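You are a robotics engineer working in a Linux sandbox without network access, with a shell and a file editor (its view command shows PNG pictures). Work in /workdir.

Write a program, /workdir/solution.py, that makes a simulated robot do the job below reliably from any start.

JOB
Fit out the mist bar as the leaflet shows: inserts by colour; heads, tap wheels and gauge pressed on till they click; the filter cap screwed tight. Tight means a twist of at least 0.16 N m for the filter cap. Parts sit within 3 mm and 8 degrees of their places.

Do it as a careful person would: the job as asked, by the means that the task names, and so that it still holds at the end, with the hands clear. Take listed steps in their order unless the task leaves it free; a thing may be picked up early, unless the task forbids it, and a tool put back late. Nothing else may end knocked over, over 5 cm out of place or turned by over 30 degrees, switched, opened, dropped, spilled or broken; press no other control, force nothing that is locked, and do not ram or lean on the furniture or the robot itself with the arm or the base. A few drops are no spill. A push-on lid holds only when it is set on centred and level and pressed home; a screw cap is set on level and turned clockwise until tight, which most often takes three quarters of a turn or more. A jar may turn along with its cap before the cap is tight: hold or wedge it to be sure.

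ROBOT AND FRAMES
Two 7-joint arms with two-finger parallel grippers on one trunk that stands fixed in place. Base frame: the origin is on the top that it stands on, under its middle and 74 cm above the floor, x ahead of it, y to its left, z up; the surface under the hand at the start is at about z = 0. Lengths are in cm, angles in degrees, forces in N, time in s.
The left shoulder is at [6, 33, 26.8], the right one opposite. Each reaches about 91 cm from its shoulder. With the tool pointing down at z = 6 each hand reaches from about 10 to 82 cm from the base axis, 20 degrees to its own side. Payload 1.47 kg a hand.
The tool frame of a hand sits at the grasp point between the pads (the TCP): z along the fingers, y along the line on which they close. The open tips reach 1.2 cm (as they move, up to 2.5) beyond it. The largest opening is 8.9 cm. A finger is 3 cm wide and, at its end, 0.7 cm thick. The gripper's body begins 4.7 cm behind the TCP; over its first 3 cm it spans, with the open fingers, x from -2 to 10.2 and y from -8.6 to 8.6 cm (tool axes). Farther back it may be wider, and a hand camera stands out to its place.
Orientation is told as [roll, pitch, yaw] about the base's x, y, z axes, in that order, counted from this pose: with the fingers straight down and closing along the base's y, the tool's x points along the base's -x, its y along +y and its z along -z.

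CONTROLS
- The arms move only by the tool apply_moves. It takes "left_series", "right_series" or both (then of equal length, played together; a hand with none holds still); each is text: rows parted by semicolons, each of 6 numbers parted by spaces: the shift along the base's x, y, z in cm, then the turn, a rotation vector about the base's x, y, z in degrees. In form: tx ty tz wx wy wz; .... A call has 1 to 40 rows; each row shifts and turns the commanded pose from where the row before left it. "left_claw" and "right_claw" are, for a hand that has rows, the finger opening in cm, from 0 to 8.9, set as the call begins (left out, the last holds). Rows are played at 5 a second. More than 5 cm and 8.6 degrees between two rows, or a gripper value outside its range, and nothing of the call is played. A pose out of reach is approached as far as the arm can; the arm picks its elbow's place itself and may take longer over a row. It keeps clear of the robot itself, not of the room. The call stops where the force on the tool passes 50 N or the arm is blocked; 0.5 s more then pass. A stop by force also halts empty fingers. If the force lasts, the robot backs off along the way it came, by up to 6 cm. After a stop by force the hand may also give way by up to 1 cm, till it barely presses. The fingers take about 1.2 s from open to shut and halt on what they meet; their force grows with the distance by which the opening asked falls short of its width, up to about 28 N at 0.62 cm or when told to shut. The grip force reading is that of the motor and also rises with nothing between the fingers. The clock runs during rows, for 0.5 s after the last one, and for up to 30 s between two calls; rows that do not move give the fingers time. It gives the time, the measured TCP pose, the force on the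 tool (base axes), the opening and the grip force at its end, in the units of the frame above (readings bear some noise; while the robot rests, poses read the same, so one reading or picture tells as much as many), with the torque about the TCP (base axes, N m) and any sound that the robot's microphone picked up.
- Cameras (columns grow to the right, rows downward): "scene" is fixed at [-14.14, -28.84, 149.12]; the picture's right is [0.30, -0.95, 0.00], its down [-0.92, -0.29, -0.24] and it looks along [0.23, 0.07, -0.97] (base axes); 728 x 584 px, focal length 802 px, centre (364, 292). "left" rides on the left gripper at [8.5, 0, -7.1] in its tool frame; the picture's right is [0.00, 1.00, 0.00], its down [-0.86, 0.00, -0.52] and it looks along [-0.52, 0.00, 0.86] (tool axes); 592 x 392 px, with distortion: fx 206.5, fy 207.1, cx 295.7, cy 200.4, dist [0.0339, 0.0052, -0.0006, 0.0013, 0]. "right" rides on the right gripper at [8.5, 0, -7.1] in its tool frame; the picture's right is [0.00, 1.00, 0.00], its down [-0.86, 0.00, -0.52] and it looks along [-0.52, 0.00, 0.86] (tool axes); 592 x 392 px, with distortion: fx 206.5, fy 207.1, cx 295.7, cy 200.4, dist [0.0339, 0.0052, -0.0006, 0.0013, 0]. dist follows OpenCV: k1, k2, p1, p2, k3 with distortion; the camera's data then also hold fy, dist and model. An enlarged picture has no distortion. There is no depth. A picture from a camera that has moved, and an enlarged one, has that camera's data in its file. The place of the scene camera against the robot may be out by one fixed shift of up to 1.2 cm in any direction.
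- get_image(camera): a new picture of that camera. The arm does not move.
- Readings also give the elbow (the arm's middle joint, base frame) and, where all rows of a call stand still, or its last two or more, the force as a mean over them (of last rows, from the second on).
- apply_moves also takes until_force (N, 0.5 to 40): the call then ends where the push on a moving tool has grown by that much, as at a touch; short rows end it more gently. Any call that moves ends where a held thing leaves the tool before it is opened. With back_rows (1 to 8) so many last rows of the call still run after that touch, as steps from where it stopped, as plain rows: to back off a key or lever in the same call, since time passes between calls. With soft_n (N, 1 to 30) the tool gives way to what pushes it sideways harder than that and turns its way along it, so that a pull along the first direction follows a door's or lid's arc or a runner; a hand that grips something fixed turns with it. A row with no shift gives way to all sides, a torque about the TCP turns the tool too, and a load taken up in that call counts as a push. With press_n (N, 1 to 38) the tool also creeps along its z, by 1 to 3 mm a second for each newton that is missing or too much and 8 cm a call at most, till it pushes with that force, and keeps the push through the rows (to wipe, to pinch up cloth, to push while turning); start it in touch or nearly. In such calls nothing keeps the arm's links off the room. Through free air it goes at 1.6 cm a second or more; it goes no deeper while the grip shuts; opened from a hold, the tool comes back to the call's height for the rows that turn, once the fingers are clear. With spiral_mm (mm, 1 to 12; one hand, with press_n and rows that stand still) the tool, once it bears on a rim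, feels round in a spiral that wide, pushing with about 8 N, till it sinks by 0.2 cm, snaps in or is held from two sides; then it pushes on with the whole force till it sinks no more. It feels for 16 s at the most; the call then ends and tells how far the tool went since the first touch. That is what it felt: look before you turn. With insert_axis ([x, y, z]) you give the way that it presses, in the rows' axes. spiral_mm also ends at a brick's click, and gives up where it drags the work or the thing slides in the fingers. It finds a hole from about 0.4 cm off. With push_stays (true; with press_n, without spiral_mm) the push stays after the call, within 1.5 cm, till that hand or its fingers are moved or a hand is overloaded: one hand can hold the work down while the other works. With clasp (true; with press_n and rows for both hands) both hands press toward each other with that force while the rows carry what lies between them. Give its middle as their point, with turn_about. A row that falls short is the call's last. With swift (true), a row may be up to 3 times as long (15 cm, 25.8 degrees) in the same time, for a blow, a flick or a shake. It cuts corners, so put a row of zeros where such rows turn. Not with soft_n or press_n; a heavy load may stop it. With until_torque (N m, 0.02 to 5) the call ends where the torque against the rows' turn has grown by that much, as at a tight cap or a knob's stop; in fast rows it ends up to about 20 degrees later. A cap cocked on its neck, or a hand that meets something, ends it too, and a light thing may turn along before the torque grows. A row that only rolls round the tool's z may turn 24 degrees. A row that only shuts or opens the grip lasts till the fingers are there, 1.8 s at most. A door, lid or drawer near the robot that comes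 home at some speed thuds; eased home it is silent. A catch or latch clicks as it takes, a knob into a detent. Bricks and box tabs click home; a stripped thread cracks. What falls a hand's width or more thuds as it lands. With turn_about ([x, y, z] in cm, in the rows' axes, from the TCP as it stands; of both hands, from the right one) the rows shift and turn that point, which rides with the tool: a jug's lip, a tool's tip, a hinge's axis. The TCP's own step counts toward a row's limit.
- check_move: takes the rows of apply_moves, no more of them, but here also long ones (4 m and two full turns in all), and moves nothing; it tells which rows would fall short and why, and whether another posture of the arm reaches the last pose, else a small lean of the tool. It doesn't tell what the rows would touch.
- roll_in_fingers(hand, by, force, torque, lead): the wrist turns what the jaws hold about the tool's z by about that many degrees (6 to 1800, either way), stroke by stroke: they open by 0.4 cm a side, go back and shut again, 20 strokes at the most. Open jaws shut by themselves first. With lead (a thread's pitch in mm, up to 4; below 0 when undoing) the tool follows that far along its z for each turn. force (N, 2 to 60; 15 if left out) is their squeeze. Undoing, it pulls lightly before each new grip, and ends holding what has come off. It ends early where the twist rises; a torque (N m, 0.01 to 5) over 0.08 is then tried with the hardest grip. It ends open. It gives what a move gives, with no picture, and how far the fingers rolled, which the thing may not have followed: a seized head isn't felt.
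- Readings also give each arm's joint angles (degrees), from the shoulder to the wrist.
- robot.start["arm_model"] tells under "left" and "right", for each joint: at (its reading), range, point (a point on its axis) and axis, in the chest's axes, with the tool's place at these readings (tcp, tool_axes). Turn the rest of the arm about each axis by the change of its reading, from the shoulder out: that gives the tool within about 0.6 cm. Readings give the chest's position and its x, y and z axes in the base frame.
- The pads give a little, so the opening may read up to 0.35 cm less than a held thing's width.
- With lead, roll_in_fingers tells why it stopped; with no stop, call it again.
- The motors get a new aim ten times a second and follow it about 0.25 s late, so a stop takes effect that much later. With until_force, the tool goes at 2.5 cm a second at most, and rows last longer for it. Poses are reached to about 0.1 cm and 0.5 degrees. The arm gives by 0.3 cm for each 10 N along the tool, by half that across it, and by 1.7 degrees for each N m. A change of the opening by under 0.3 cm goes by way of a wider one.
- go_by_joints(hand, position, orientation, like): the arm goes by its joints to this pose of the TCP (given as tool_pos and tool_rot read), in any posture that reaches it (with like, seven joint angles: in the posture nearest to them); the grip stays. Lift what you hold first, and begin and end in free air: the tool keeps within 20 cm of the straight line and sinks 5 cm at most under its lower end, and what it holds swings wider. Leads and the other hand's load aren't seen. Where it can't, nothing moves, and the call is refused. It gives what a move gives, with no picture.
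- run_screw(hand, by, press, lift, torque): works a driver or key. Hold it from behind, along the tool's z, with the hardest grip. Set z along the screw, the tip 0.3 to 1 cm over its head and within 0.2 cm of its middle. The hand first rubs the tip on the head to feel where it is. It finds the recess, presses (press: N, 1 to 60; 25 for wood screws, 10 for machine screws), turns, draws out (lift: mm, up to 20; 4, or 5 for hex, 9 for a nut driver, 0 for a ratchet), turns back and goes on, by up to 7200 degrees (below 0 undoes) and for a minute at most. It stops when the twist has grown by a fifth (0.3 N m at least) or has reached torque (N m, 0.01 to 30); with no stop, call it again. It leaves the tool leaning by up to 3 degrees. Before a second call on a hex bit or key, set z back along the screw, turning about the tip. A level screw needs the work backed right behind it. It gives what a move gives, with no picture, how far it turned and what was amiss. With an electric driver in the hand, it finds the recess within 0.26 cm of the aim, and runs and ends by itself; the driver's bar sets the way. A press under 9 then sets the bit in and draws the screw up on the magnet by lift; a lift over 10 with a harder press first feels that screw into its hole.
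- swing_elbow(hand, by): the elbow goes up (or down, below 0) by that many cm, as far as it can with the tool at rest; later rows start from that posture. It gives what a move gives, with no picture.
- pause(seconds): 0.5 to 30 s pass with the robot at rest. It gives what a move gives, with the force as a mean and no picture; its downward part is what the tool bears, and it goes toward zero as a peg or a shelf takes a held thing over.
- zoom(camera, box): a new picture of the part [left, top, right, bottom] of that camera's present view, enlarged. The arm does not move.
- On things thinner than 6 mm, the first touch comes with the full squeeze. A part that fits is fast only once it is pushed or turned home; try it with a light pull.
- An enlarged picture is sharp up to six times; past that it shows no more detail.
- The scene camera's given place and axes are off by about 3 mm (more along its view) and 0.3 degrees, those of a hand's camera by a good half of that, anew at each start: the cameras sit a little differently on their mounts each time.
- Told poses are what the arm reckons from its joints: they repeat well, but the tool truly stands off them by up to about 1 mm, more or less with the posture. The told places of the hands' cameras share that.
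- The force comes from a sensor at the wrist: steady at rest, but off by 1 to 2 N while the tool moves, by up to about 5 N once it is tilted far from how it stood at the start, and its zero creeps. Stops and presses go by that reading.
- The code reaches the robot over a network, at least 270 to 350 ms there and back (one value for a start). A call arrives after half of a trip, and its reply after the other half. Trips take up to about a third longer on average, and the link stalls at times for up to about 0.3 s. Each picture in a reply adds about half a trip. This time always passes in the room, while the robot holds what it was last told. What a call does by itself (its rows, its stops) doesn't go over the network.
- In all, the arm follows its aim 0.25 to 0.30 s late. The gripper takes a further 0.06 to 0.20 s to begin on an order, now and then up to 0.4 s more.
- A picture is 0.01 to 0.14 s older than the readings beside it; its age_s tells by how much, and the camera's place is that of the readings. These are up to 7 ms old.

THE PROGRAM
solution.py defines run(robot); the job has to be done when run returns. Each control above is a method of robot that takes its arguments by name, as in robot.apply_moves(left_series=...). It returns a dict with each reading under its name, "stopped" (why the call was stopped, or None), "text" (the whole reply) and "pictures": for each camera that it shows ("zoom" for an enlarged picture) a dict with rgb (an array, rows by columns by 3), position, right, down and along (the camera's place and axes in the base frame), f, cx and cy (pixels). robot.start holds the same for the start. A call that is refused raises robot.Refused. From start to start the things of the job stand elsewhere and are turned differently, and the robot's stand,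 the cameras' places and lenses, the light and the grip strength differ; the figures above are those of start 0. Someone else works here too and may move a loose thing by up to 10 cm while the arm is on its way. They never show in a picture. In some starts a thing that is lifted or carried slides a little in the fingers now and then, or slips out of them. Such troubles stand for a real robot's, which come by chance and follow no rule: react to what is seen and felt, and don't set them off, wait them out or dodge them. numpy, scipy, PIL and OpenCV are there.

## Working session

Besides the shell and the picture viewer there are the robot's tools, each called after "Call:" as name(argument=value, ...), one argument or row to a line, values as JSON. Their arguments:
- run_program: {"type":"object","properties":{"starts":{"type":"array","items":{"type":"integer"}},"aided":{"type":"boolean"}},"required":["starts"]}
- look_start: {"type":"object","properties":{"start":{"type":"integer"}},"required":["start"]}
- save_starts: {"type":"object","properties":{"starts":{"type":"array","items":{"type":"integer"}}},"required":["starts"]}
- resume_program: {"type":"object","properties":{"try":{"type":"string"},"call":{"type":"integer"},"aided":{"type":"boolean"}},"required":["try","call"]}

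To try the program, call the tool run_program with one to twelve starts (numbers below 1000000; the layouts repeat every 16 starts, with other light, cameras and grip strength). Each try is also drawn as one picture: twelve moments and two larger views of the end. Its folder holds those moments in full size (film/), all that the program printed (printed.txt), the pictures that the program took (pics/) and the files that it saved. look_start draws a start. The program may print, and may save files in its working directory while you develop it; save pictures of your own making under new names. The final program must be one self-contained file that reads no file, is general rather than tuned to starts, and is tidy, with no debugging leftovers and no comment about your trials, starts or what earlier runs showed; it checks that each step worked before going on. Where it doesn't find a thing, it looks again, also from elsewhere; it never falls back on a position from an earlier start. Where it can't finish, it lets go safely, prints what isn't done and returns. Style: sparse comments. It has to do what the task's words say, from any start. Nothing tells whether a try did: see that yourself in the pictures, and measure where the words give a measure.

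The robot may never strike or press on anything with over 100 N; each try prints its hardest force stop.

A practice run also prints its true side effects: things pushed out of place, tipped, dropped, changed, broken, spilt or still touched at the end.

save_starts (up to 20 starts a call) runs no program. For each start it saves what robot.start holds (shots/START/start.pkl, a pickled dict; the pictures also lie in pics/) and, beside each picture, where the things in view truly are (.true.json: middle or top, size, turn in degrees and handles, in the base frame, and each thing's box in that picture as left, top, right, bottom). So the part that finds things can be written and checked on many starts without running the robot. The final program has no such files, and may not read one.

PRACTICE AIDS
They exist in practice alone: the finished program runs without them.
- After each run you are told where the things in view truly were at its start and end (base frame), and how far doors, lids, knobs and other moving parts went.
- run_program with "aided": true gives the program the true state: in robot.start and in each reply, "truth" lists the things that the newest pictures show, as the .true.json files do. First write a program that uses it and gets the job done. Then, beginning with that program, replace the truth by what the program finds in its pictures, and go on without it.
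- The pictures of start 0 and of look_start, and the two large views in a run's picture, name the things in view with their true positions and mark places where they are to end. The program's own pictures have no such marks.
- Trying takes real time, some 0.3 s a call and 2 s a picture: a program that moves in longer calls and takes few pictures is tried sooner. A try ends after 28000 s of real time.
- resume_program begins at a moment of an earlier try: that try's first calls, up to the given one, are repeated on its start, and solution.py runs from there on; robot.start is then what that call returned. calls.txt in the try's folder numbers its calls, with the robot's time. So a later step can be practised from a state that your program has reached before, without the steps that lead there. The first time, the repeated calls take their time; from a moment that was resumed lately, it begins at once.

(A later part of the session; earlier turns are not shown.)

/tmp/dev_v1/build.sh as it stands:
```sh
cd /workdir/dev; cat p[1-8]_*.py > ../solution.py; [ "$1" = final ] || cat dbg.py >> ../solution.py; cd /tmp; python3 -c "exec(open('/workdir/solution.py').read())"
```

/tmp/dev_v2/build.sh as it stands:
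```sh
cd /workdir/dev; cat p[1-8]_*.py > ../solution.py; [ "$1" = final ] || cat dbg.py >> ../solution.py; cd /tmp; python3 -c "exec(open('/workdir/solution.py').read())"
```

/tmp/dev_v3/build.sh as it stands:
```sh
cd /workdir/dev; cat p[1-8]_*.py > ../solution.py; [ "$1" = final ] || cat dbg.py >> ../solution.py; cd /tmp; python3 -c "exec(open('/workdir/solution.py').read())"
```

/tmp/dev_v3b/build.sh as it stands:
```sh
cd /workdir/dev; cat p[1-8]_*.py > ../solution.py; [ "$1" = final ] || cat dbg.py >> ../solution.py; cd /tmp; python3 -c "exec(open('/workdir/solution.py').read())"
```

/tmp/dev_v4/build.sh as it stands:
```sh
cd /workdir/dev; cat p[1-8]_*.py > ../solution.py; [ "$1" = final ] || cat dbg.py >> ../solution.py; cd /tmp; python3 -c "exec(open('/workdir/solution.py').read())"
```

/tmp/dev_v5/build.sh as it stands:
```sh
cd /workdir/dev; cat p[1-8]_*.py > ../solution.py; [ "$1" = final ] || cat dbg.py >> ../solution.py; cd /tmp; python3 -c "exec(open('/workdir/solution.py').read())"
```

```bash
cd /workdir; sed -n 281,560p dev/p7_job.py
```

```text
                   and (self.direct(grasp, slot) if part.lean < 10 else not grasp.lying)
                   for grasp in grasps(part, self.arms, self.obstacles()))

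    def resting_places(self, arm, tilt, slot):
        """Poses that set the held part on a level, free spot from where it can go on to the slot."""
        start, held, obstacles = arm.pose, arm.held, self.obstacles()
        points = np.array([(x, y, 0.0) for x in np.arange(16, 50, 1.5) for y in np.arange(-56, 56, 1.5)])
        free = np.min([thing.distance(points + UP * 0.5) for thing in obstacles], axis=0) - held.shape.radius
        away = np.array([np.linalg.norm(points - a.base, axis=1) for a in self.arms])
        served = away[[self.serves(a, slot) for a in self.arms]].min(0, initial=np.inf) < 61
        carry = np.linalg.norm(points[:, :2] - start[:2], axis=1)
        keep = served & (away.min(0) > 24.5) & (free > 3) & (carry >= (0 if held.kind == slot.kind else 15))
        cost = (carry[keep] / 30 - np.minimum(free[keep], 6) / 3
                + 8 * np.maximum(roughness(self.overview, points[keep]), 0.2))
        gap = 2 * held.shape.radius + 1.4
        offered = []
        for point in points[keep][np.argsort(cost)[:200]]:
            for twist in sorted(range(30, 360, 30), key=lambda twist: abs(twist - arm.twist(start))):
                pose = pose_for(held, point, arm.azimuth(point) + twist, tilt)
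                if (all(flat(pose, other) > 6 or abs(turned(pose[3] - other[3])) > 75 for other in offered)
                        and arm.within_reach(pose) and arm.stretch(pose) < 58 and arm.clearance(pose, gap, obstacles) > 1
                        and self.handy(held.moved(attitude(*pose[3:]), pose[:3]), slot)):
                    offered.append(pose)
                    yield pose

    def rake(self, arm, part):
        """One finger has landed on a board's edge: draws the part away from that side."""
        pose, across, unloaded = arm.pose, arm.rotation[:, 1], arm.reading("moment")
        arm.play([np.r_[0, 0, -0.3, 0, 0, 0]] + [np.zeros(6)] * 3)
        away = -across * np.sign(np.cross(UP, arm.reading("moment") - unloaded) @ across)
        arm.play([np.r_[0, 0, 0.4, 0, 0, 0]])
        goal = pose + np.r_[(arm.gap / 2 + 1.4) * away + 0.1 * UP, 0, 0]
        if arm.clearance(goal, arm.gap, self.obstacles(part)) > 0:
            arm.feel(goal, force=5)
            part.centre = part.centre + (arm.position - pose[:3]) * [1, 1, 0] - 0.8 * away

    def pick(self, part, slot, views):
        """Hovers over the part, checks its place once more, and grips it; returns the grasp."""
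        grasp = self.hover(part, slot)
        arm = grasp.arm
        view = arm.picture(part.centre, 2.2)
        self.loose.remove(part)
        part = locate(part, views + [view])
        if fit_solid(part, [view], [0.2, 0.2, 0.001, 0.01, 0.01, 0.01], 0.2).score < 0.3:
            raise Lost(part.kind, part.centre)
        self.loose.append(part)
        options = [g for g in grasps(part, [arm], self.obstacles(part)) if g.unlike(grasp) < 15]
        if not options:
            raise Stuck(f"the {named(part.kind)} does not rest as it seemed to")
        grasp = min(options, key=grasp.unlike)
        if abs(arm.gap - grasp.gap) > 0.3:
            arm.grip(grasp.gap)
        touched = arm.feel(np.r_[grasp.pose[:2], arm.position[2] - 0.3, grasp.pose[3:]], grasp.pose, force=4)
        short = np.linalg.norm(arm.position - grasp.pose[:3])
        if short > min(0.65, part.shape.radius / 2):
            if touched and part.lean > 60 and short < LEVELS[1]:
                self.rake(arm, part)
            raise Stuck(f"the fingers did not get down around the {named(part.kind)}")
        if touched:
            arm.play([np.r_[0, 0, 0.08, 0, 0, 0]])
        arm.grip(0)
        self.loose.remove(part)
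        arm.held = Solid(part.kind, (part.centre - arm.position) @ arm.rotation * [1, 0, 1], grasp.held.axis)
        if not arm.holding():
            arm.held = None
            arm.grip(grasp.gap)
            raise Lost(part.kind, part.centre)
        self.failed.pop()
        return grasp

    def measure_held(self, arm, view):
        if not arm.holding():
            raise Stuck(f"the {named(arm.held.kind)} left the fingers")
        axes = arm.rotation
        arm.held = in_fingers(arm.carried(), view, axes).moved(axes.T, -arm.position @ axes)

    def release(self, arm, extra):
        arm.held = None
        arm.play([np.zeros(6)] * 5, arm.gap + extra)

    def carry_aside(self, arm, tilt, slot):
        """Brings the held part over a resting place; returns the pose that sets it down level there."""
        for pose in itertools.islice(self.resting_places(arm, tilt, slot), 10):
            if self.travel(arm, pose + [0, 0, LEVELS[1] + 1.2, 0, 0], then=[pose]):
                point = arm.carried().centre * [1, 1, 0]
                self.measure_held(arm, arm.picture(arm.carried().centre, 2.5))
                tilt = np.clip(level_tilt(arm.held, tilt), LOWEST_TILT - 3, HIGHEST_TILT + 3)
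                return pose_for(arm.held, point, pose[3], tilt)
        raise Stuck("there is no free spot to set a part down")

    def set_down(self, arm, tilt, slot):
        pose = self.carry_aside(arm, tilt, slot)
        if abs(pose[4] - tilt) > 8:
            pose = self.carry_aside(arm, pose[4], slot)
        arm.feel(pose + [0, 0, LEVELS[1] + 0.7, 0, 0], pose - [0, 0, 0.4, 0, 0], force=2.5, stride=0.2)
        self.loose.append(arm.carried())
        self.loose[-1].score = 1.0
        self.release(arm, 1.4)

    def align(self, arm, slot, height):
        """Measures the held part and the bar in one picture; returns the pose with its foot on the slot at z = 0."""
        yaw = self.fitting_yaw(arm)
        pose = pose_for(arm.held, self.bar.at(slot.x, slot.y), yaw, level_tilt(arm.held, 0))
        if not self.travel(arm, pose + [0, 0, height, 0, 0], then=[pose + [0, 0, slot.seat, 0, 0]]):
            self.unreached.append((arm, slot))
            raise Stuck(f"the {arm.name} arm has no way to the bar")
        view, hiding = arm.picture(arm.carried().at(0), 1.9), self.fitted + [arm.carried()]
        bar, share = fit_bar(self.bar, [view], 1.0, 0.5, hiding, view.fix)
        if share < 0.6 and slot.kind != "cap":
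            bar, share = fit_bar(bar, [view], 1.0, 0.5, hiding, view.fix)
        if share < 0.15 and slot.kind != "cap":  # the cap hides most of the marks
            raise Lost("bar", bar.origin)
        if share < 0.4:
            bar, view.fix = self.bar, arm.fix
        self.measure_held(arm, view)
        tilt = level_tilt(arm.held, 0)
        if abs(tilt) > (3 if slot.kind == "cap" else 12):
            raise Stuck(f"the {named(slot.kind)} has turned in the fingers")
        return pose_for(arm.held, bar.at(slot.x, slot.y), yaw, tilt)

    def enter(self, arm, slot):
        """Brings the held part past the slot's mouth; returns the pose with its foot at z = 0."""
        top = max([slot.mouth] + [s.seat + SHAPES[s.kind].height for s in self.filled if s.shares_place(slot)])
        inside = slot.mouth - (0.15 if slot.kind == "cap" else 0.55)
        for aside in (0, 0, 0.15, -0.15):
            pose = self.align(arm, slot, top + 2)
            pose[:3] += aside * heading(pose[3])
            if not arm.feel(pose + [0, 0, top + 0.6, 0, 0], force=6):
                arm.feel(pose + [0, 0, inside - 0.3, 0, 0], force=7 if slot.clicks else 3.5, stride=0.3)
            if inside < arm.position[2] - pose[2] < top + 0.35 and slot.kind != "cap" and arm.holding():
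                arm.play([np.zeros(6)] * 3, press_n=12 if slot.clicks else 5, spiral_mm=4)
            if not arm.holding():
                raise Stuck(f"the {named(slot.kind)} left the fingers")
            if arm.position[2] - pose[2] < inside:
                return np.r_[arm.position[:2], pose[2:]]
        raise Stuck(f"the {named(slot.kind)} does not go on")

    def press(self, arm, slot, force):
        """Presses on the part's top with the closed fingertips; returns how far it stands above its seat."""
        pose = np.r_[arm.position[:2], slot.seat + SHAPES[slot.kind].height + tip_reach(0), arm.pose[3], 0]
        arm.go(pose + [0, 0, 2.2, 0, 0])
        arm.grip(0)
        arm.feel(pose - [0, 0, 0.9, 0, 0], force=force, stride=0.25)
        return arm.position[2] - pose[2]

    def screw(self, arm, slot):
        """Rolls the cap on until the twist is reached; true if it is then down on its seat."""
        grip = np.r_[arm.position[:2], CAP_SEAT + 1.2 + tip_reach(arm.gap), arm.pose[3], 0]
        arm.held = None
        for _ in range(4):
            arm.call("roll_in_fingers", hand=arm.name, by=1440, force=30, torque=CAP_TWIST, lead=CAP_PITCH_MM)
            if "torque asked" in arm.state["text"]:
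                return abs(self.press(arm, slot, 4)) < 0.25
            arm.grip(7)
            arm.feel(np.r_[grip[:3], arm.pose[3], 0], force=5)
        return False

    def retake(self, arm, slot, rise):
        """Grips a part again that stands proud on its slot."""
        shape = SHAPES[slot.kind]
        reach = tip_reach(2 * shape.radius) + shape.tips
        arm.play([np.r_[0, 0, 0.4, 0, 0, 0]] + [np.zeros(6)] * 4, 2 * shape.radius + 1.0)
        arm.feel(np.r_[arm.position[:2], slot.seat + rise + reach, arm.pose[3], 0], force=4)
        arm.grip(0)
        arm.held = Solid(slot.kind, UP * (reach - shape.height / 2), -UP)

    def fit(self, arm, slot):
        """Puts the held part on; returns whether it is home."""
        arm.heard.clear()
        pose = self.enter(arm, slot)
        if slot.kind == "cap":
            return self.screw(arm, slot)
        deeper, force, leeway = (0.75, 17, 0.6) if slot.clicks else (0.3, 3.5, 0.35)
        if not (slot.clicks and arm.heard_click()):
            arm.feel(pose + [0, 0, slot.seat - deeper, 0, 0], force=force, stride=0.25)
        if slot.clicks:
            if not arm.heard_click() and arm.carried().at(0)[2] > slot.seat + leeway:
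                arm.play([np.zeros(6)] * 3, press_n=14, spiral_mm=3)
            if arm.heard_click():
                self.release(arm, 0.9)
                return True
            self.measure_held(arm, arm.picture(arm.carried().at(0), 1.9))
        if arm.carried().at(0)[2] < slot.seat + leeway:
            self.release(arm, 0.9)
            rise = self.press(arm, slot, 26 if slot.clicks else 3)
            if rise < -0.4:
                raise Lost(slot.kind, arm.position)
            if slot.clicks and arm.heard_click() or rise < (0.1 if slot.clicks else 0.3):
                return True
            self.retake(arm, slot, rise)
        raise Stuck(f"the {named(slot.kind)} does not go down to its seat")

    def attempt(self, slot):
        """Takes a part one step toward the slot; returns whether it is home, or None while it is still loose."""
        part, options = self.choose(slot)
        arm = options[0].arm if options else self.nearest_arm(part.centre)
        part, views = self.examine(arm, part, options[0].pose[3] if options else 90 * arm.side, self.failures(part) > 0)
        grasp = self.pick(part, slot, views)
        if part.kind == slot.kind and self.direct(grasp, slot):
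            return self.fit(grasp.arm, slot)
        return self.set_down(grasp.arm, grasp.final_tilt, slot)

    def empty_hands(self, slot):
        for arm in self.arms:
            if arm.holding():
                self.set_down(arm, level_tilt(arm.held, arm.pose[4]), slot)
            elif arm.held:
                kind, arm.held = arm.held.kind, None
                raise Lost(kind, arm.position)

    def fill(self, slot):
        """Keeps at the slot, taking up each mishap; returns whether its part is home."""
        strays = []
        for step in range(10):
            if max(arm.state["clock"] for arm in self.arms) > TIME_LIMIT:
                break
            try:
                if step in (4, 7):  # the arm's posture may be the obstacle
                    for arm in self.arms:
                        self.park(arm)
                self.empty_hands(slot)
                while strays:
                    stray = strays.pop()
                    if stray.kind == "bar":
                        self.survey()
                    else:
                        self.glance(stray.place)
                home = self.attempt(slot)
                if home is not None:
                    self.filled.append(slot)
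                    return home
            except Stuck as trouble:
                print(trouble)
                if isinstance(trouble, Missing):
                    break
                if isinstance(trouble, Lost):
                    strays.append(trouble)
                    self.last_seen[trouble.kind] = trouble.place
        return False

    def withdraw(self, slot):
        """Puts down whatever is still held, and takes both hands away."""
        with suppress(Stuck):
            self.empty_hands(slot)
        for arm in self.arms:
            with suppress(Stuck):
                if arm.held:
                    arm.feel(arm.pose * [1, 1, 0, 1, 1], force=2.5)
                    self.release(arm, 1.4)
                self.park(arm)


def run(robot):
    job = Job(robot)
    try:
        job.survey()
    except Stuck as trouble:
        print(f"Nothing is done: {trouble}")
        return
    places, done = slots(job.bar), []
    for slot in 2 * places:
        beneath = [other for other in places[:places.index(slot)] if other.shares_place(slot)]
        if slot not in job.filled and all(other in done for other in beneath) and job.fill(slot):
            done.append(slot)
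    job.withdraw(places[-1])
    for slot in places:
        if slot not in done:
            print(f"Not done: the {named(slot.kind)} {slot.y + 2 * PITCH:.1f} cm along the bar from the first socket")
```

```bash
cd /workdir; sh dev/build.sh; cp -r dev /tmp/dev_v6; cp solution.py /tmp/solution_v6_dbg.py
```

```text
(no output)
```

Call:
run_program(
  starts=[90,92,82,95,93,80,81,83,84,85,91,94],
)

```text
start 90: the program ran to its end; ended at 902 s after 431 calls; force stops 0; side effects: none; picture: runs/024_start90/film.png
truly, at the start (base frame, cm): mist bar middle [36.4, -3.9, 2.8], turned -89.0 degrees; red flow insert middle [24.8, -40.6, 2.4], turned -118.0 degrees; blue flow insert middle [26.9, -27.6, 2.4], turned -147.0 degrees; yellow flow insert middle [26.3, -21.4, 1.5], turned 161.0 degrees; blue flow insert middle [23.8, -49.5, 1.5], turned -172.0 degrees; red flow insert middle [26.5, -36.5, 2.4], turned -113.0 degrees; filter screen middle [5.2, 19.0, 2.1], turned -175.0 degrees; mist head middle [19.9, -5.6, 2.7], turned -70.0 degrees; tap wheel middle [26.9, 10.8, 0.9], turned -8.0 degrees; mist head middle [48.7, -45.9, 2.7], turned 155.0 degrees; tap wheel middle [19.0, 4.3, 0.9], turned 161.0 degrees; mist head middle [52.6, -34.6, 2.7], turned 92.0 degrees; tap wheel middle [38.3, 36.4, 1.8], turned -2.0 degrees; mist head middle [21.2, -31.6, 3.6], turned 65.0 degrees; tap wheel middle [46.8, 23.5, 0.9], turned 9.0 degrees; mist head middle [17.2, -19.2, 2.7], turned -66.0 degrees
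truly, at the end (base frame, cm): mist bar middle [36.3, -3.9, 2.8], turned -89.0 degrees; filter screen middle [35.5, 10.0, 5.1], turned -169.0 degrees; mist head middle [38.0, -13.5, 5.7], turned -102.0 degrees; tap wheel middle [33.6, -13.6, 3.9], turned -80.0 degrees; mist head middle [37.8, -0.3, 5.7], turned -141.0 degrees; tap wheel middle [33.7, -18.0, 3.9], turned 137.0 degrees; mist head middle [37.9, -4.7, 5.7], turned -55.0 degrees; tap wheel middle [33.4, -0.4, 3.9], turned -22.0 degrees; mist head middle [37.9, -9.1, 5.7], turned 76.0 degrees; tap wheel middle [33.5, -4.8, 3.9], turned -37.0 degrees; mist head middle [38.1, -17.9, 5.7], turned -116.0 degrees; tap wheel middle [33.5, -9.2, 3.9], turned -21.0 degrees; filter cap middle [35.5, 10.1, 6.2], turned 176.0 degrees; pressure gauge middle [35.6, 4.7, 4.4], turned 30.0 degrees; yellow painting shirt middle [33.9, -58.0, 3.3], its own corners (two of the hem, then the upper outer ends) [[25.5, -58.9, 0.2], [32.5, -57.6, 0.1], [38.4, -67.7, 0.1], [27.9, -50.6, 0.1]], the middle of its top edge [42.7, -60.6, 0.2], 21% lying open; mist head board middle [31.5, -36.5, 0.5], turned -90.0 degrees

start 92: the program ran to its end; ended at 1012 s after 494 calls; force stops 2, the hardest at 50 N; side effects: pressed on kit table with the arm or base; picture: runs/024_start92/film.png
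truly, at the start (base frame, cm): mist bar middle [39.3, 9.5, 2.8], turned -86.0 degrees; blue flow insert middle [33.2, -13.3, 2.4], turned 22.0 degrees; yellow flow insert middle [22.3, -10.5, 1.5], turned -126.0 degrees; blue flow insert middle [27.4, -25.5, 2.4], turned -117.0 degrees; red flow insert middle [33.1, -21.5, 2.4], turned -90.0 degrees; filter screen middle [65.6, 28.7, 2.1], turned 64.0 degrees; mist head middle [60.0, -22.8, 2.7], turned 178.0 degrees; tap wheel middle [28.0, 22.4, 0.9], turned -108.0 degrees; mist head middle [48.0, -19.2, 3.6], turned 124.0 degrees; tap wheel middle [18.4, 32.4, 0.9], turned 117.0 degrees; mist head middle [13.5, -23.2, 2.7], turned 159.0 degrees; tap wheel middle [26.8, 54.4, 0.9], turned 24.0 degrees; mist head middle [24.0, 3.7, 2.7], turned -135.0 degrees; tap wheel middle [31.9, 37.7, 1.8], turned 96.0 degrees; mist head middle [15.4, -13.6, 2.7], turned -64.0 degrees; tap wheel middle [26.8, 40.3, 1.8], turned 17.0 degrees
truly, at the end (base frame, cm): mist bar middle [39.3, 9.5, 2.8], turned -86.0 degrees; filter screen middle [37.7, 23.4, 5.1], turned -1.0 degrees; mist head middle [40.8, 8.8, 5.7], turned -128.0 degrees; tap wheel middle [37.4, -4.7, 3.9], turned 176.0 degrees; mist head middle [41.8, -4.4, 5.7], turned 140.0 degrees; tap wheel middle [36.1, 12.9, 3.9], turned -134.0 degrees; mist head middle [40.5, 13.2, 5.7], turned 140.0 degrees; tap wheel middle [36.4, 8.5, 3.9], turned -63.0 degrees; mist head middle [41.5, 0.0, 5.7], turned -118.0 degrees; tap wheel middle [37.1, -0.3, 3.9], turned 48.0 degrees; mist head middle [41.1, 4.4, 5.7], turned -26.0 degrees; tap wheel middle [36.8, 4.1, 3.9], turned -43.0 degrees; filter cap middle [37.7, 23.4, 6.2], turned 157.0 degrees; pressure gauge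 middle [38.1, 18.0, 4.4], turned 158.0 degrees; yellow painting shirt middle [38.9, -43.0, 3.3], its own corners (two of the hem, then the upper outer ends) [[30.5, -43.9, 0.2], [37.5, -42.6, 0.1], [43.4, -52.7, 0.1], [32.9, -35.6, 0.1]], the middle of its top edge [47.6, -45.6, 0.2], 21% lying open; filter and tap board middle [36.9, 40.3, 0.5], turned -91.0 degrees
the left arm stopped on its way
the wheel is not where it should be
the left arm stopped on its way
the left arm stopped on its way
the left arm stopped on its way
the left arm stopped on its way
the left arm stopped on its way
the left arm stopped on its way
the left arm stopped on its way
the left arm stopped on its way
the left arm stopped on its way
the left arm stopped on its way
the left arm stopped on its way
the left arm stopped on its way
the left arm stopped on its way
the wheel is not where it should be

start 82: the program ran to its end; ended at 890 s after 429 calls; force stops 0; side effects: none; picture: runs/024_start82/film.png
truly, at the start (base frame, cm): mist bar middle [42.8, 8.2, 2.8], turned -91.0 degrees; red flow insert middle [7.3, -11.4, 1.5], turned 128.0 degrees; blue flow insert middle [29.3, -18.8, 2.4], turned 159.0 degrees; yellow flow insert middle [17.5, -8.2, 1.5], turned 18.0 degrees; blue flow insert middle [24.1, -30.5, 2.4], turned 66.0 degrees; red flow insert middle [33.1, -21.5, 2.4], turned -90.0 degrees; filter screen middle [17.6, 34.9, 2.1], turned -133.0 degrees; mist head middle [46.4, -20.5, 3.6], turned 152.0 degrees; tap wheel middle [22.4, 26.5, 0.9], turned 35.0 degrees; mist head middle [36.6, -28.7, 3.6], turned 32.0 degrees; tap wheel middle [37.1, 47.6, 1.8], turned -78.0 degrees; mist head middle [18.6, -28.6, 2.7], turned -87.0 degrees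; tap wheel middle [36.5, 40.1, 1.8], turned -158.0 degrees; mist head middle [21.6, 2.2, 2.7], turned -135.0 degrees; tap wheel middle [29.5, 57.7, 0.9], turned 163.0 degrees; mist head middle [33.1, -12.6, 3.6], turned 159.0 degrees
truly, at the end (base frame, cm): mist bar middle [42.7, 8.2, 2.8], turned -91.0 degrees; filter screen middle [42.4, 22.1, 5.1], turned 142.0 degrees; mist head middle [44.1, -1.4, 5.7], turned 179.0 degrees; tap wheel middle [39.7, -5.8, 3.9], turned -4.0 degrees; mist head middle [44.2, 7.4, 5.7], turned 70.0 degrees; tap wheel middle [39.8, 3.0, 3.9], turned -148.0 degrees; mist head middle [44.3, 11.8, 5.7], turned -77.0 degrees; tap wheel middle [39.7, -1.4, 3.9], turned 142.0 degrees; mist head middle [44.2, 2.9, 5.7], turned -117.0 degrees; tap wheel middle [39.9, 11.8, 3.9], turned 86.0 degrees; mist head middle [44.1, -5.7, 5.8], turned 152.0 degrees; tap wheel middle [39.8, 7.4, 3.9], turned 146.0 degrees; filter cap middle [42.3, 22.2, 6.2], turned 78.0 degrees; pressure gauge middle [42.2, 16.8, 4.4], turned 46.0 degrees; yellow painting shirt middle [38.9, -43.0, 3.3], its own corners (two of the hem, then the upper outer ends) [[30.5, -44.0, 0.2], [37.5, -42.6, 0.1], [43.4, -52.8, 0.1], [32.9, -35.6, 0.1]], the middle of its top edge [47.6, -45.6, 0.2], 21% lying open; filter and tap board middle [36.5, 41.5, 0.5], turned -90.0 degrees

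start 95: the program ran to its end; ended at 908 s after 451 calls; force stops 0; side effects: none; picture: runs/024_start95/film.png
truly, at the start (base frame, cm): mist bar middle [38.1, -11.1, 2.8], turned -84.0 degrees; red flow insert middle [27.1, -43.9, 2.4], turned 11.0 degrees; blue flow insert middle [28.9, -34.2, 2.4], turned 118.0 degrees; yellow flow insert middle [23.5, -32.9, 2.4], turned 35.0 degrees; blue flow insert middle [16.1, -50.5, 1.5], turned 130.0 degrees; red flow insert middle [31.2, -46.6, 2.4], turned -123.0 degrees; filter screen middle [25.0, -7.6, 2.1], turned -133.0 degrees; mist head middle [23.0, -26.9, 2.7], turned 69.0 degrees; tap wheel middle [25.0, 6.1, 0.9], turned -73.0 degrees; mist head middle [38.0, -36.4, 3.6], turned -119.0 degrees; tap wheel middle [33.0, 37.7, 0.9], turned -176.0 degrees; mist head middle [35.4, -41.9, 3.6], turned -110.0 degrees; mist head middle [47.7, -51.0, 3.6], turned 156.0 degrees; tap wheel middle [45.9, 30.2, 1.8], turned 46.0 degrees; mist head middle [54.1, -45.8, 1.4], turned -89.0 degrees; tap wheel middle [21.4, -0.2, 0.9], turned 110.0 degrees
truly, at the end (base frame, cm): mist bar middle [37.9, -11.0, 2.8], turned -83.0 degrees; blue flow insert middle [40.6, -20.3, 4.5], turned 145.0 degrees; yellow flow insert middle [40.0, -16.0, 4.5], turned 58.0 degrees; filter screen middle [35.6, 2.9, 5.1], turned -134.0 degrees; mist head middle [40.0, -15.9, 5.7], turned 71.0 degrees; tap wheel middle [36.7, -25.2, 3.9], turned -56.0 degrees; mist head middle [41.0, -24.7, 5.7], turned -104.0 degrees; tap wheel middle [35.1, -12.1, 3.9], turned 121.0 degrees; mist head middle [40.5, -20.3, 5.7], turned -71.0 degrees; tap wheel middle [35.6, -16.5, 3.9], turned -50.0 degrees; mist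 head middle [39.5, -11.6, 5.7], turned -144.0 degrees; tap wheel middle [36.1, -20.9, 3.9], turned -3.0 degrees; mist head middle [38.9, -7.2, 5.7], turned -68.0 degrees; tap wheel middle [34.6, -7.7, 3.9], turned 83.0 degrees; filter cap middle [35.6, 2.9, 6.2], turned 85.0 degrees; pressure gauge middle [36.2, -2.5, 4.4], turned -106.0 degrees

start 93: the program ran to its end; ended at 910 s after 454 calls; force stops 0; side effects: none; picture: runs/024_start93/film.png
truly, at the start (base frame, cm): mist bar middle [42.3, 10.4, 2.8], turned -95.0 degrees; red flow insert middle [30.5, -20.2, 2.4], turned 9.0 degrees; blue flow insert middle [37.3, -13.1, 2.4], turned -115.0 degrees; yellow flow insert middle [32.3, -10.0, 1.5], turned -131.0 degrees; blue flow insert middle [29.2, -30.5, 2.4], turned -119.0 degrees; red flow insert middle [35.3, -20.1, 2.4], turned -5.0 degrees; filter screen middle [31.3, 26.2, 2.1], turned 98.0 degrees; mist head middle [54.5, -24.5, 1.4], turned -95.0 degrees; tap wheel middle [51.9, 38.3, 1.2], turned 87.0 degrees; mist head middle [28.6, 1.8, 2.7], turned -61.0 degrees; tap wheel middle [16.8, 19.8, 0.9], turned -87.0 degrees; mist head middle [8.9, -14.0, 2.7], turned -178.0 degrees; tap wheel middle [17.7, 35.3, 0.9], turned 15.0 degrees; mist head middle [22.5, 0.0, 2.7], turned 93.0 degrees; tap wheel middle [18.8, 40.5, 0.9], turned -122.0 degrees; mist head middle [25.0, -11.7, 3.6], turned -64.0 degrees
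truly, at the end (base frame, cm): mist bar middle [42.3, 10.4, 2.8], turned -95.0 degrees; filter screen middle [43.0, 24.4, 5.1], turned 93.0 degrees; mist head middle [44.1, 13.9, 5.7], turned -140.0 degrees; tap wheel middle [39.7, 14.3, 3.9], turned -118.0 degrees; mist head middle [42.5, -3.6, 5.7], turned -43.0 degrees; tap wheel middle [38.1, -3.2, 3.9], turned -131.0 degrees; mist head middle [43.7, 9.6, 5.8], turned 157.0 degrees; tap wheel middle [38.9, 5.5, 3.9], turned 10.0 degrees; mist head middle [42.9, 0.7, 5.8], turned 123.0 degrees; tap wheel middle [39.3, 9.9, 3.9], turned 172.0 degrees; mist head middle [43.3, 5.2, 5.7], turned -73.0 degrees; tap wheel middle [38.5, 1.1, 3.9], turned -106.0 degrees; filter cap middle [43.0, 24.4, 6.2], turned -26.0 degrees; pressure gauge middle [42.5, 19.1, 4.4], turned -106.0 degrees; yellow painting shirt middle [38.9, -43.0, 3.3], its own corners (two of the hem, then the upper outer ends) [[30.5, -44.0, 0.2], [37.5, -42.6, 0.1], [43.4, -52.8, 0.1], [32.9, -35.6, 0.1]], the middle of its top edge [47.6, -45.6, 0.2], 21% lying open; filter and tap board middle [36.5, 41.5, 0.5], turned -90.0 degrees

start 80: the program ran to its end; ended at 985 s after 496 calls; force stops 0; side effects: none; picture: runs/024_start80/film.png
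truly, at the start (base frame, cm): mist bar middle [38.8, -9.2, 2.8], turned -97.0 degrees; red flow insert middle [14.0, -45.0, 1.5], turned 55.0 degrees; blue flow insert middle [35.6, -37.2, 2.4], turned -95.0 degrees; yellow flow insert middle [20.8, -20.5, 1.5], turned 127.0 degrees; blue flow insert middle [15.2, -49.8, 1.5], turned 44.0 degrees; red flow insert middle [35.9, -46.0, 2.4], turned -55.0 degrees; mist head middle [56.4, -50.1, 1.4], turned -140.0 degrees; tap wheel middle [31.2, 34.8, 0.9], turned -14.0 degrees; mist head middle [46.5, -33.0, 3.6], turned -150.0 degrees; tap wheel middle [36.4, 22.0, 1.8], turned 41.0 degrees; mist head middle [30.2, -45.6, 3.6], turned -17.0 degrees; tap wheel middle [24.7, -9.2, 0.9], turned -120.0 degrees; mist head middle [19.4, -15.6, 2.7], turned 15.0 degrees; tap wheel middle [45.1, 20.1, 1.8], turned -22.0 degrees; mist head middle [19.6, -39.6, 1.4], turned 88.0 degrees; filter cap middle [52.9, 21.2, 2.2], turned 40.0 degrees
truly, at the end (base frame, cm): mist bar middle [38.8, -9.2, 2.8], turned -97.0 degrees; filter screen middle [39.8, 4.7, 5.1], turned 36.0 degrees; mist head middle [40.7, -5.8, 5.7], turned -70.0 degrees; tap wheel middle [36.3, -5.3, 3.9], turned -70.0 degrees; mist head middle [38.6, -23.3, 5.7], turned -127.0 degrees; tap wheel middle [35.8, -9.6, 3.9], turned 9.0 degrees; mist head middle [39.6, -14.5, 5.7], turned 34.0 degrees; tap wheel middle [34.2, -22.7, 3.9], turned -148.0 degrees; mist head middle [39.1, -18.9, 5.7], turned -15.0 degrees; tap wheel middle [35.2, -14.0, 3.9], turned -54.0 degrees; mist head middle [40.2, -10.2, 5.7], turned 112.0 degrees; tap wheel middle [34.7, -18.4, 3.9], turned -163.0 degrees; filter cap middle [39.8, 4.8, 6.2], turned -54.0 degrees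; pressure gauge middle [39.2, -0.6, 4.4], turned 34.0 degrees; yellow painting shirt middle [38.9, -63.0, 3.3], its own corners (two of the hem, then the upper outer ends) [[30.5, -63.9, 0.2], [37.5, -62.6, 0.1], [43.4, -72.7, 0.1], [32.9, -55.6, 0.1]], the middle of its top edge [47.7, -65.6, 0.2], 21% lying open; mist head board middle [36.5, -41.5, 0.5], turned -90.0 degrees
the head is not where it should be
the cap does not rest as it seemed to

start 81: the program ran to its end; ended at 866 s after 432 calls; force stops 0; side effects: none; picture: runs/024_start81/film.png
truly, at the start (base frame, cm): mist bar middle [38.9, 19.1, 2.8], turned -87.0 degrees; red flow insert middle [24.1, -9.5, 2.4], turned 88.0 degrees; blue flow insert middle [33.3, -5.3, 2.4], turned -91.0 degrees; yellow flow insert middle [23.7, 0.8, 0.6], turned -166.0 degrees; blue flow insert middle [18.3, -26.7, 1.5], turned -173.0 degrees; red flow insert middle [32.7, -16.8, 2.4], turned -129.0 degrees; filter screen middle [28.8, 36.5, 2.1], turned -132.0 degrees; mist head middle [48.1, -21.4, 3.6], turned -82.0 degrees; tap wheel middle [27.6, 26.1, 0.9], turned -19.0 degrees; mist head middle [39.9, -18.2, 3.6], turned 103.0 degrees; tap wheel middle [49.0, 43.4, 1.8], turned -8.0 degrees; mist head middle [19.1, 11.7, 2.7], turned 59.0 degrees; tap wheel middle [27.2, 19.3, 0.9], turned 18.0 degrees; mist head middle [11.6, -8.5, 2.7], turned -105.0 degrees; tap wheel middle [18.7, 49.3, 0.9], turned -20.0 degrees; mist head middle [25.8, 5.5, 2.7], turned 115.0 degrees
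truly, at the end (base frame, cm): mist bar middle [38.9, 19.1, 2.8], turned -87.0 degrees; filter screen middle [37.6, 33.0, 5.1], turned -139.0 degrees; mist head middle [40.2, 22.8, 5.7], turned -35.0 degrees; tap wheel middle [36.4, 9.4, 3.9], turned -44.0 degrees; mist head middle [40.6, 14.0, 5.7], turned 128.0 degrees; tap wheel middle [36.0, 18.2, 3.9], turned -18.0 degrees; mist head middle [40.8, 9.6, 5.7], turned 90.0 degrees; tap wheel middle [36.7, 5.0, 3.9], turned 8.0 degrees; mist head middle [40.4, 18.4, 5.7], turned -119.0 degrees; tap wheel middle [35.8, 22.6, 3.9], turned -84.0 degrees; mist head middle [41.0, 5.2, 5.7], turned 127.0 degrees; tap wheel middle [36.2, 13.8, 3.9], turned 31.0 degrees; filter cap middle [37.6, 33.1, 6.2], turned -158.0 degrees; pressure gauge middle [37.8, 27.7, 4.4], turned 149.0 degrees; filter and tap board middle [36.3, 53.3, 0.5], turned -90.0 degrees; yellow painting shirt middle [38.9, -33.0, 3.3], its own corners (two of the hem, then the upper outer ends) [[30.5, -33.9, 0.2], [37.5, -32.6, 0.1], [43.4, -42.7, 0.1], [32.9, -25.6, 0.1]], the middle of its top edge [47.6, -35.6, 0.2], 21% lying open

start 83: the program ran to its end; ended at 934 s after 446 calls; force stops 0; side effects: none; picture: runs/024_start83/film.png
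truly, at the start (base frame, cm): mist bar middle [40.0, 5.0, 2.8], turned -90.0 degrees; red flow insert middle [26.7, -29.6, 2.4], turned -132.0 degrees; blue flow insert middle [32.9, -15.1, 1.5], turned 28.0 degrees; yellow flow insert middle [13.0, -18.7, 1.5], turned 72.0 degrees; blue flow insert middle [17.7, -33.0, 1.5], turned -150.0 degrees; red flow insert middle [37.0, -30.6, 2.4], turned -171.0 degrees; filter screen middle [48.9, 23.3, 2.1], turned -3.0 degrees; mist head middle [27.9, -39.2, 1.4], turned 1.0 degrees; tap wheel middle [30.4, 13.9, 0.9], turned 22.0 degrees; mist head middle [21.1, 10.7, 2.7], turned -173.0 degrees; tap wheel middle [49.2, 42.5, 1.8], turned -75.0 degrees; mist head middle [24.3, 4.5, 2.7], turned -101.0 degrees; tap wheel middle [32.9, 40.8, 1.8], turned -100.0 degrees; mist head middle [27.9, -18.5, 3.6], turned 66.0 degrees; tap wheel middle [56.7, 26.2, 0.9], turned 46.0 degrees; mist head middle [29.6, -2.8, 2.7], turned 154.0 degrees
truly, at the end (base frame, cm): mist bar middle [40.0, 5.0, 2.8], turned -90.0 degrees; filter screen middle [39.4, 18.9, 5.1], turned -21.0 degrees; mist head middle [41.5, 8.6, 5.7], turned 150.0 degrees; tap wheel middle [37.1, -9.0, 3.9], turned -30.0 degrees; mist head middle [41.5, 4.2, 5.7], turned -162.0 degrees; tap wheel middle [37.1, 8.6, 3.9], turned -133.0 degrees; mist head middle [41.5, -0.2, 5.7], turned -80.0 degrees; tap wheel middle [37.1, 4.2, 3.9], turned -162.0 degrees; mist head middle [41.5, -4.6, 5.7], turned 78.0 degrees; tap wheel middle [37.1, -4.6, 3.9], turned -126.0 degrees; mist head middle [41.5, -9.0, 5.7], turned 133.0 degrees; tap wheel middle [37.1, -0.2, 3.9], turned -122.0 degrees; filter cap middle [39.4, 19.0, 6.2], turned -86.0 degrees; pressure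 gauge middle [39.4, 13.6, 4.4], turned 166.0 degrees; yellow painting shirt middle [38.9, -48.0, 3.2], its own corners (two of the hem, then the upper outer ends) [[30.5, -49.0, 0.2], [37.5, -47.6, 0.1], [43.4, -57.8, 0.1], [32.9, -40.6, 0.1]], the middle of its top edge [47.6, -50.6, 0.2], 21% lying open; filter and tap board middle [36.5, 36.5, 0.5], turned -90.0 degrees

start 84: the program ran to its end; ended at 927 s after 467 calls; force stops 0; side effects: none; picture: runs/024_start84/film.png
truly, at the start (base frame, cm): mist bar middle [41.2, 19.7, 2.8], turned -86.0 degrees; blue flow insert middle [28.4, -6.4, 2.4], turned 74.0 degrees; yellow flow insert middle [24.2, -2.7, 2.4], turned 61.0 degrees; blue flow insert middle [24.7, -25.7, 1.5], turned 102.0 degrees; red flow insert middle [35.6, -14.1, 2.4], turned -41.0 degrees; filter screen middle [28.9, 31.8, 2.1], turned -60.0 degrees; mist head middle [20.3, 10.2, 2.7], turned -102.0 degrees; tap wheel middle [24.5, 63.7, 1.2], turned 0.0 degrees; mist head middle [41.7, -7.2, 3.6], turned 5.0 degrees; tap wheel middle [54.6, 42.6, 0.9], turned 145.0 degrees; mist head middle [48.9, -20.6, 3.6], turned 7.0 degrees; tap wheel middle [49.8, 57.1, 1.8], turned 152.0 degrees; mist head middle [52.8, -11.9, 1.4], turned 89.0 degrees; tap wheel middle [8.0, 59.5, 0.9], turned 123.0 degrees; mist head middle [32.1, -19.7, 3.6], turned 102.0 degrees; tap wheel middle [39.0, 71.0, 0.9], turned 26.0 degrees
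truly, at the end (base frame, cm): mist bar middle [41.1, 19.7, 2.8], turned -86.0 degrees; filter screen middle [39.6, 33.6, 5.1], turned -52.0 degrees; mist head middle [43.3, 10.3, 5.7], turned -69.0 degrees; tap wheel middle [38.0, 23.1, 3.9], turned -172.0 degrees; mist head middle [43.6, 5.9, 5.7], turned 18.0 degrees; tap wheel middle [39.2, 5.6, 3.9], turned -31.0 degrees; mist head middle [42.7, 19.1, 5.7], turned 41.0 degrees; tap wheel middle [38.9, 10.0, 3.9], turned 81.0 degrees; mist head middle [42.4, 23.5, 5.8], turned 123.0 degrees; tap wheel middle [38.6, 14.3, 3.9], turned 13.0 degrees; mist head middle [43.0, 14.8, 5.8], turned 114.0 degrees; tap wheel middle [38.3, 18.7, 3.9], turned -48.0 degrees; filter cap middle [39.5, 33.7, 6.2], turned -90.0 degrees; pressure gauge middle [39.9, 28.3, 4.4], turned 92.0 degrees; filter and tap board middle [36.5, 51.5, 0.5], turned -90.0 degrees; yellow painting shirt middle [38.9, -33.0, 3.3], its own corners (two of the hem, then the upper outer ends) [[30.5, -34.0, 0.2], [37.5, -32.6, 0.1], [43.4, -42.8, 0.1], [32.9, -25.6, 0.1]], the middle of its top edge [47.6, -35.6, 0.2], 21% lying open

start 85: the program ran to its end; ended at 877 s after 406 calls; force stops 0; side effects: none; picture: runs/024_start85/film.png
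truly, at the start (base frame, cm): mist bar middle [42.2, -8.9, 2.8], turned -85.0 degrees; red flow insert middle [19.8, -48.2, 1.5], turned -60.0 degrees; blue flow insert middle [30.1, -35.4, 2.4], turned -15.0 degrees; yellow flow insert middle [16.7, -31.9, 1.5], turned 8.0 degrees; blue flow insert middle [25.9, -55.7, 1.5], turned 159.0 degrees; red flow insert middle [30.4, -43.2, 2.4], turned -148.0 degrees; filter screen middle [30.0, -16.0, 2.1], turned -133.0 degrees; mist head middle [16.8, -36.6, 2.7], turned -133.0 degrees; tap wheel middle [16.8, 16.8, 0.9], turned 100.0 degrees; mist head middle [39.3, -51.3, 3.6], turned -26.0 degrees; tap wheel middle [17.9, 10.7, 0.9], turned 45.0 degrees; mist head middle [24.5, -48.6, 3.6], turned 24.0 degrees; tap wheel middle [33.1, 41.8, 0.9], turned -152.0 degrees; mist head middle [54.5, -42.3, 2.7], turned -60.0 degrees; tap wheel middle [23.7, -4.4, 0.9], turned 41.0 degrees; mist head middle [46.2, -32.0, 3.6], turned 31.0 degrees
truly, at the end (base frame, cm): mist bar middle [42.1, -8.9, 2.8], turned -85.0 degrees; blue flow insert middle [44.6, -18.3, 4.5], turned -5.0 degrees; filter screen middle [40.3, 5.0, 5.1], turned -118.0 degrees; mist head middle [44.1, -14.0, 5.7], turned -79.0 degrees; tap wheel middle [39.3, -10.0, 3.9], turned 104.0 degrees; mist head middle [43.3, -5.2, 5.7], turned 9.0 degrees; tap wheel middle [39.7, -14.4, 3.9], turned 7.0 degrees; mist head middle [43.7, -9.6, 5.7], turned 100.0 degrees; tap wheel middle [38.9, -5.6, 3.9], turned 137.0 degrees; mist head middle [44.5, -18.3, 5.7], turned -59.0 degrees; tap wheel middle [40.6, -23.1, 3.9], turned 3.0 degrees; mist head middle [45.0, -22.7, 5.7], turned 50.0 degrees; tap wheel middle [40.2, -18.8, 3.9], turned 154.0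 degrees; filter cap middle [40.2, 4.9, 6.2], turned 51.0 degrees; pressure gauge middle [40.7, -0.4, 4.4], turned 22.0 degrees; yellow painting shirt middle [38.9, -63.0, 3.3], its own corners (two of the hem, then the upper outer ends) [[30.5, -63.9, 0.2], [37.5, -62.6, 0.1], [43.4, -72.7, 0.1], [32.9, -55.6, 0.1]], the middle of its top edge [47.7, -65.6, 0.2], 21% lying open

start 91: the program ran to its end; ended at 1293 s after 638 calls; force stops 0; side effects: none; picture: runs/024_start91/film.png
truly, at the start (base frame, cm): mist bar middle [40.0, 10.0, 2.8], turned -90.0 degrees; red flow insert middle [21.1, -19.1, 0.6], turned 84.0 degrees; blue flow insert middle [34.4, -10.6, 1.5], turned -131.0 degrees; yellow flow insert middle [15.1, -9.3, 1.5], turned 63.0 degrees; blue flow insert middle [7.1, -15.3, 1.5], turned 61.0 degrees; red flow insert middle [28.1, -18.6, 2.4], turned -90.0 degrees; filter screen middle [29.7, 2.2, 2.1], turned -123.0 degrees; mist head middle [26.3, -6.8, 2.7], turned 146.0 degrees; tap wheel middle [17.6, 31.4, 0.9], turned -37.0 degrees; mist head middle [23.1, -14.3, 3.6], turned -86.0 degrees; tap wheel middle [28.0, 23.4, 0.9], turned 123.0 degrees; mist head middle [53.0, -28.2, 1.4], turned 88.0 degrees; tap wheel middle [18.1, 37.4, 0.9], turned -107.0 degrees; mist head middle [21.3, 3.2, 2.7], turned -142.0 degrees; tap wheel middle [37.1, 31.2, 1.3], turned -31.0 degrees; mist head middle [26.3, -26.5, 3.6], turned -40.0 degrees
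truly, at the end (base frame, cm): mist bar middle [39.9, 10.0, 2.8], turned -90.0 degrees; red flow insert middle [41.4, 13.7, 4.5], turned 128.0 degrees; blue flow insert middle [41.4, 0.5, 4.5], turned -123.0 degrees; filter screen middle [39.3, 24.0, 5.1], turned -85.0 degrees; mist head middle [41.4, -4.0, 5.7], turned 135.0 degrees; tap wheel middle [37.0, 9.2, 3.9], turned 15.0 degrees; mist head middle [41.4, 9.2, 5.7], turned -44.0 degrees; tap wheel middle [37.0, -4.0, 3.9], turned 133.0 degrees; mist head middle [41.4, 13.7, 5.8], turned -162.0 degrees; tap wheel middle [37.0, 13.6, 3.9], turned -169.0 degrees; mist head middle [41.4, 4.8, 5.7], turned -124.0 degrees; tap wheel middle [37.0, 4.8, 3.9], turned -89.0 degrees; mist head middle [41.4, 0.4, 5.7], turned -2.0 degrees; tap wheel middle [37.0, 0.4, 3.9], turned 167.0 degrees; filter cap middle [39.3, 24.0, 6.2], turned -48.0 degrees; pressure gauge middle [39.3, 18.6, 4.4], turned 52.0 degrees
the wheel is not where it should be
the fingers did not get down around the red insert
the right arm stopped on its way
the fingers did not get down around the red insert

start 94: the program ran to its end; ended at 1057 s after 520 calls; force stops 0; side effects: none; picture: runs/024_start94/film.png
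truly, at the start (base frame, cm): mist bar middle [42.0, -4.7, 2.8], turned -86.0 degrees; red flow insert middle [29.1, -37.4, 2.4], turned -45.0 degrees; blue flow insert middle [25.6, -14.6, 1.5], turned -67.0 degrees; yellow flow insert middle [12.5, -27.1, 1.5], turned -52.0 degrees; blue flow insert middle [18.7, -35.5, 1.5], turned 158.0 degrees; red flow insert middle [33.1, -36.5, 2.4], turned -90.0 degrees; filter screen middle [27.1, -10.2, 2.1], turned 47.0 degrees; mist head middle [30.7, -27.4, 3.6], turned 110.0 degrees; mist head middle [53.1, -40.6, 1.4], turned 89.0 degrees; tap wheel middle [26.8, 22.8, 1.8], turned -90.0 degrees; mist head middle [16.3, -40.5, 2.7], turned -17.0 degrees; tap wheel middle [57.8, 21.6, 0.9], turned -56.0 degrees; mist head middle [12.6, -48.4, 2.7], turned -114.0 degrees; tap wheel middle [32.0, -2.3, 0.9], turned 90.0 degrees; mist head middle [54.3, -36.3, 1.4], turned 93.0 degrees; tap wheel middle [36.7, 22.9, 1.8], turned 65.0 degrees
truly, at the end (base frame, cm): mist bar middle [42.0, -4.7, 2.8], turned -86.0 degrees; blue flow insert middle [44.2, -14.2, 4.5], turned -92.0 degrees; filter screen middle [40.4, 9.2, 5.1], turned 49.0 degrees; mist head middle [44.5, -18.6, 5.7], turned 117.0 degrees; tap wheel middle [38.8, -1.4, 3.9], turned 38.0 degrees; mist head middle [43.2, -1.0, 5.8], turned 28.0 degrees; tap wheel middle [39.5, -10.1, 3.9], turned -120.0 degrees; mist head middle [44.2, -14.2, 5.7], turned 39.0 degrees; tap wheel middle [39.2, -5.7, 3.9], turned -129.0 degrees; mist head middle [43.9, -9.8, 5.7], turned 18.0 degrees; tap wheel middle [40.1, -18.9, 3.9], turned 59.0 degrees; mist head middle [43.5, -5.4, 5.8], turned -14.0 degrees; tap wheel middle [39.8, -14.5, 3.9], turned 57.0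 degrees; filter cap middle [40.4, 9.2, 6.2], turned 66.0 degrees; pressure gauge middle [40.8, 3.8, 4.4], turned -54.0 degrees; yellow painting shirt middle [38.9, -58.0, 3.3], its own corners (two of the hem, then the upper outer ends) [[30.5, -59.0, 0.2], [37.5, -57.6, 0.1], [43.4, -67.8, 0.1], [32.9, -50.6, 0.1]], the middle of its top edge [47.6, -60.6, 0.2], 21% lying open
the head is not where it should be
the right arm stopped on its way
the head is not where it should be
```

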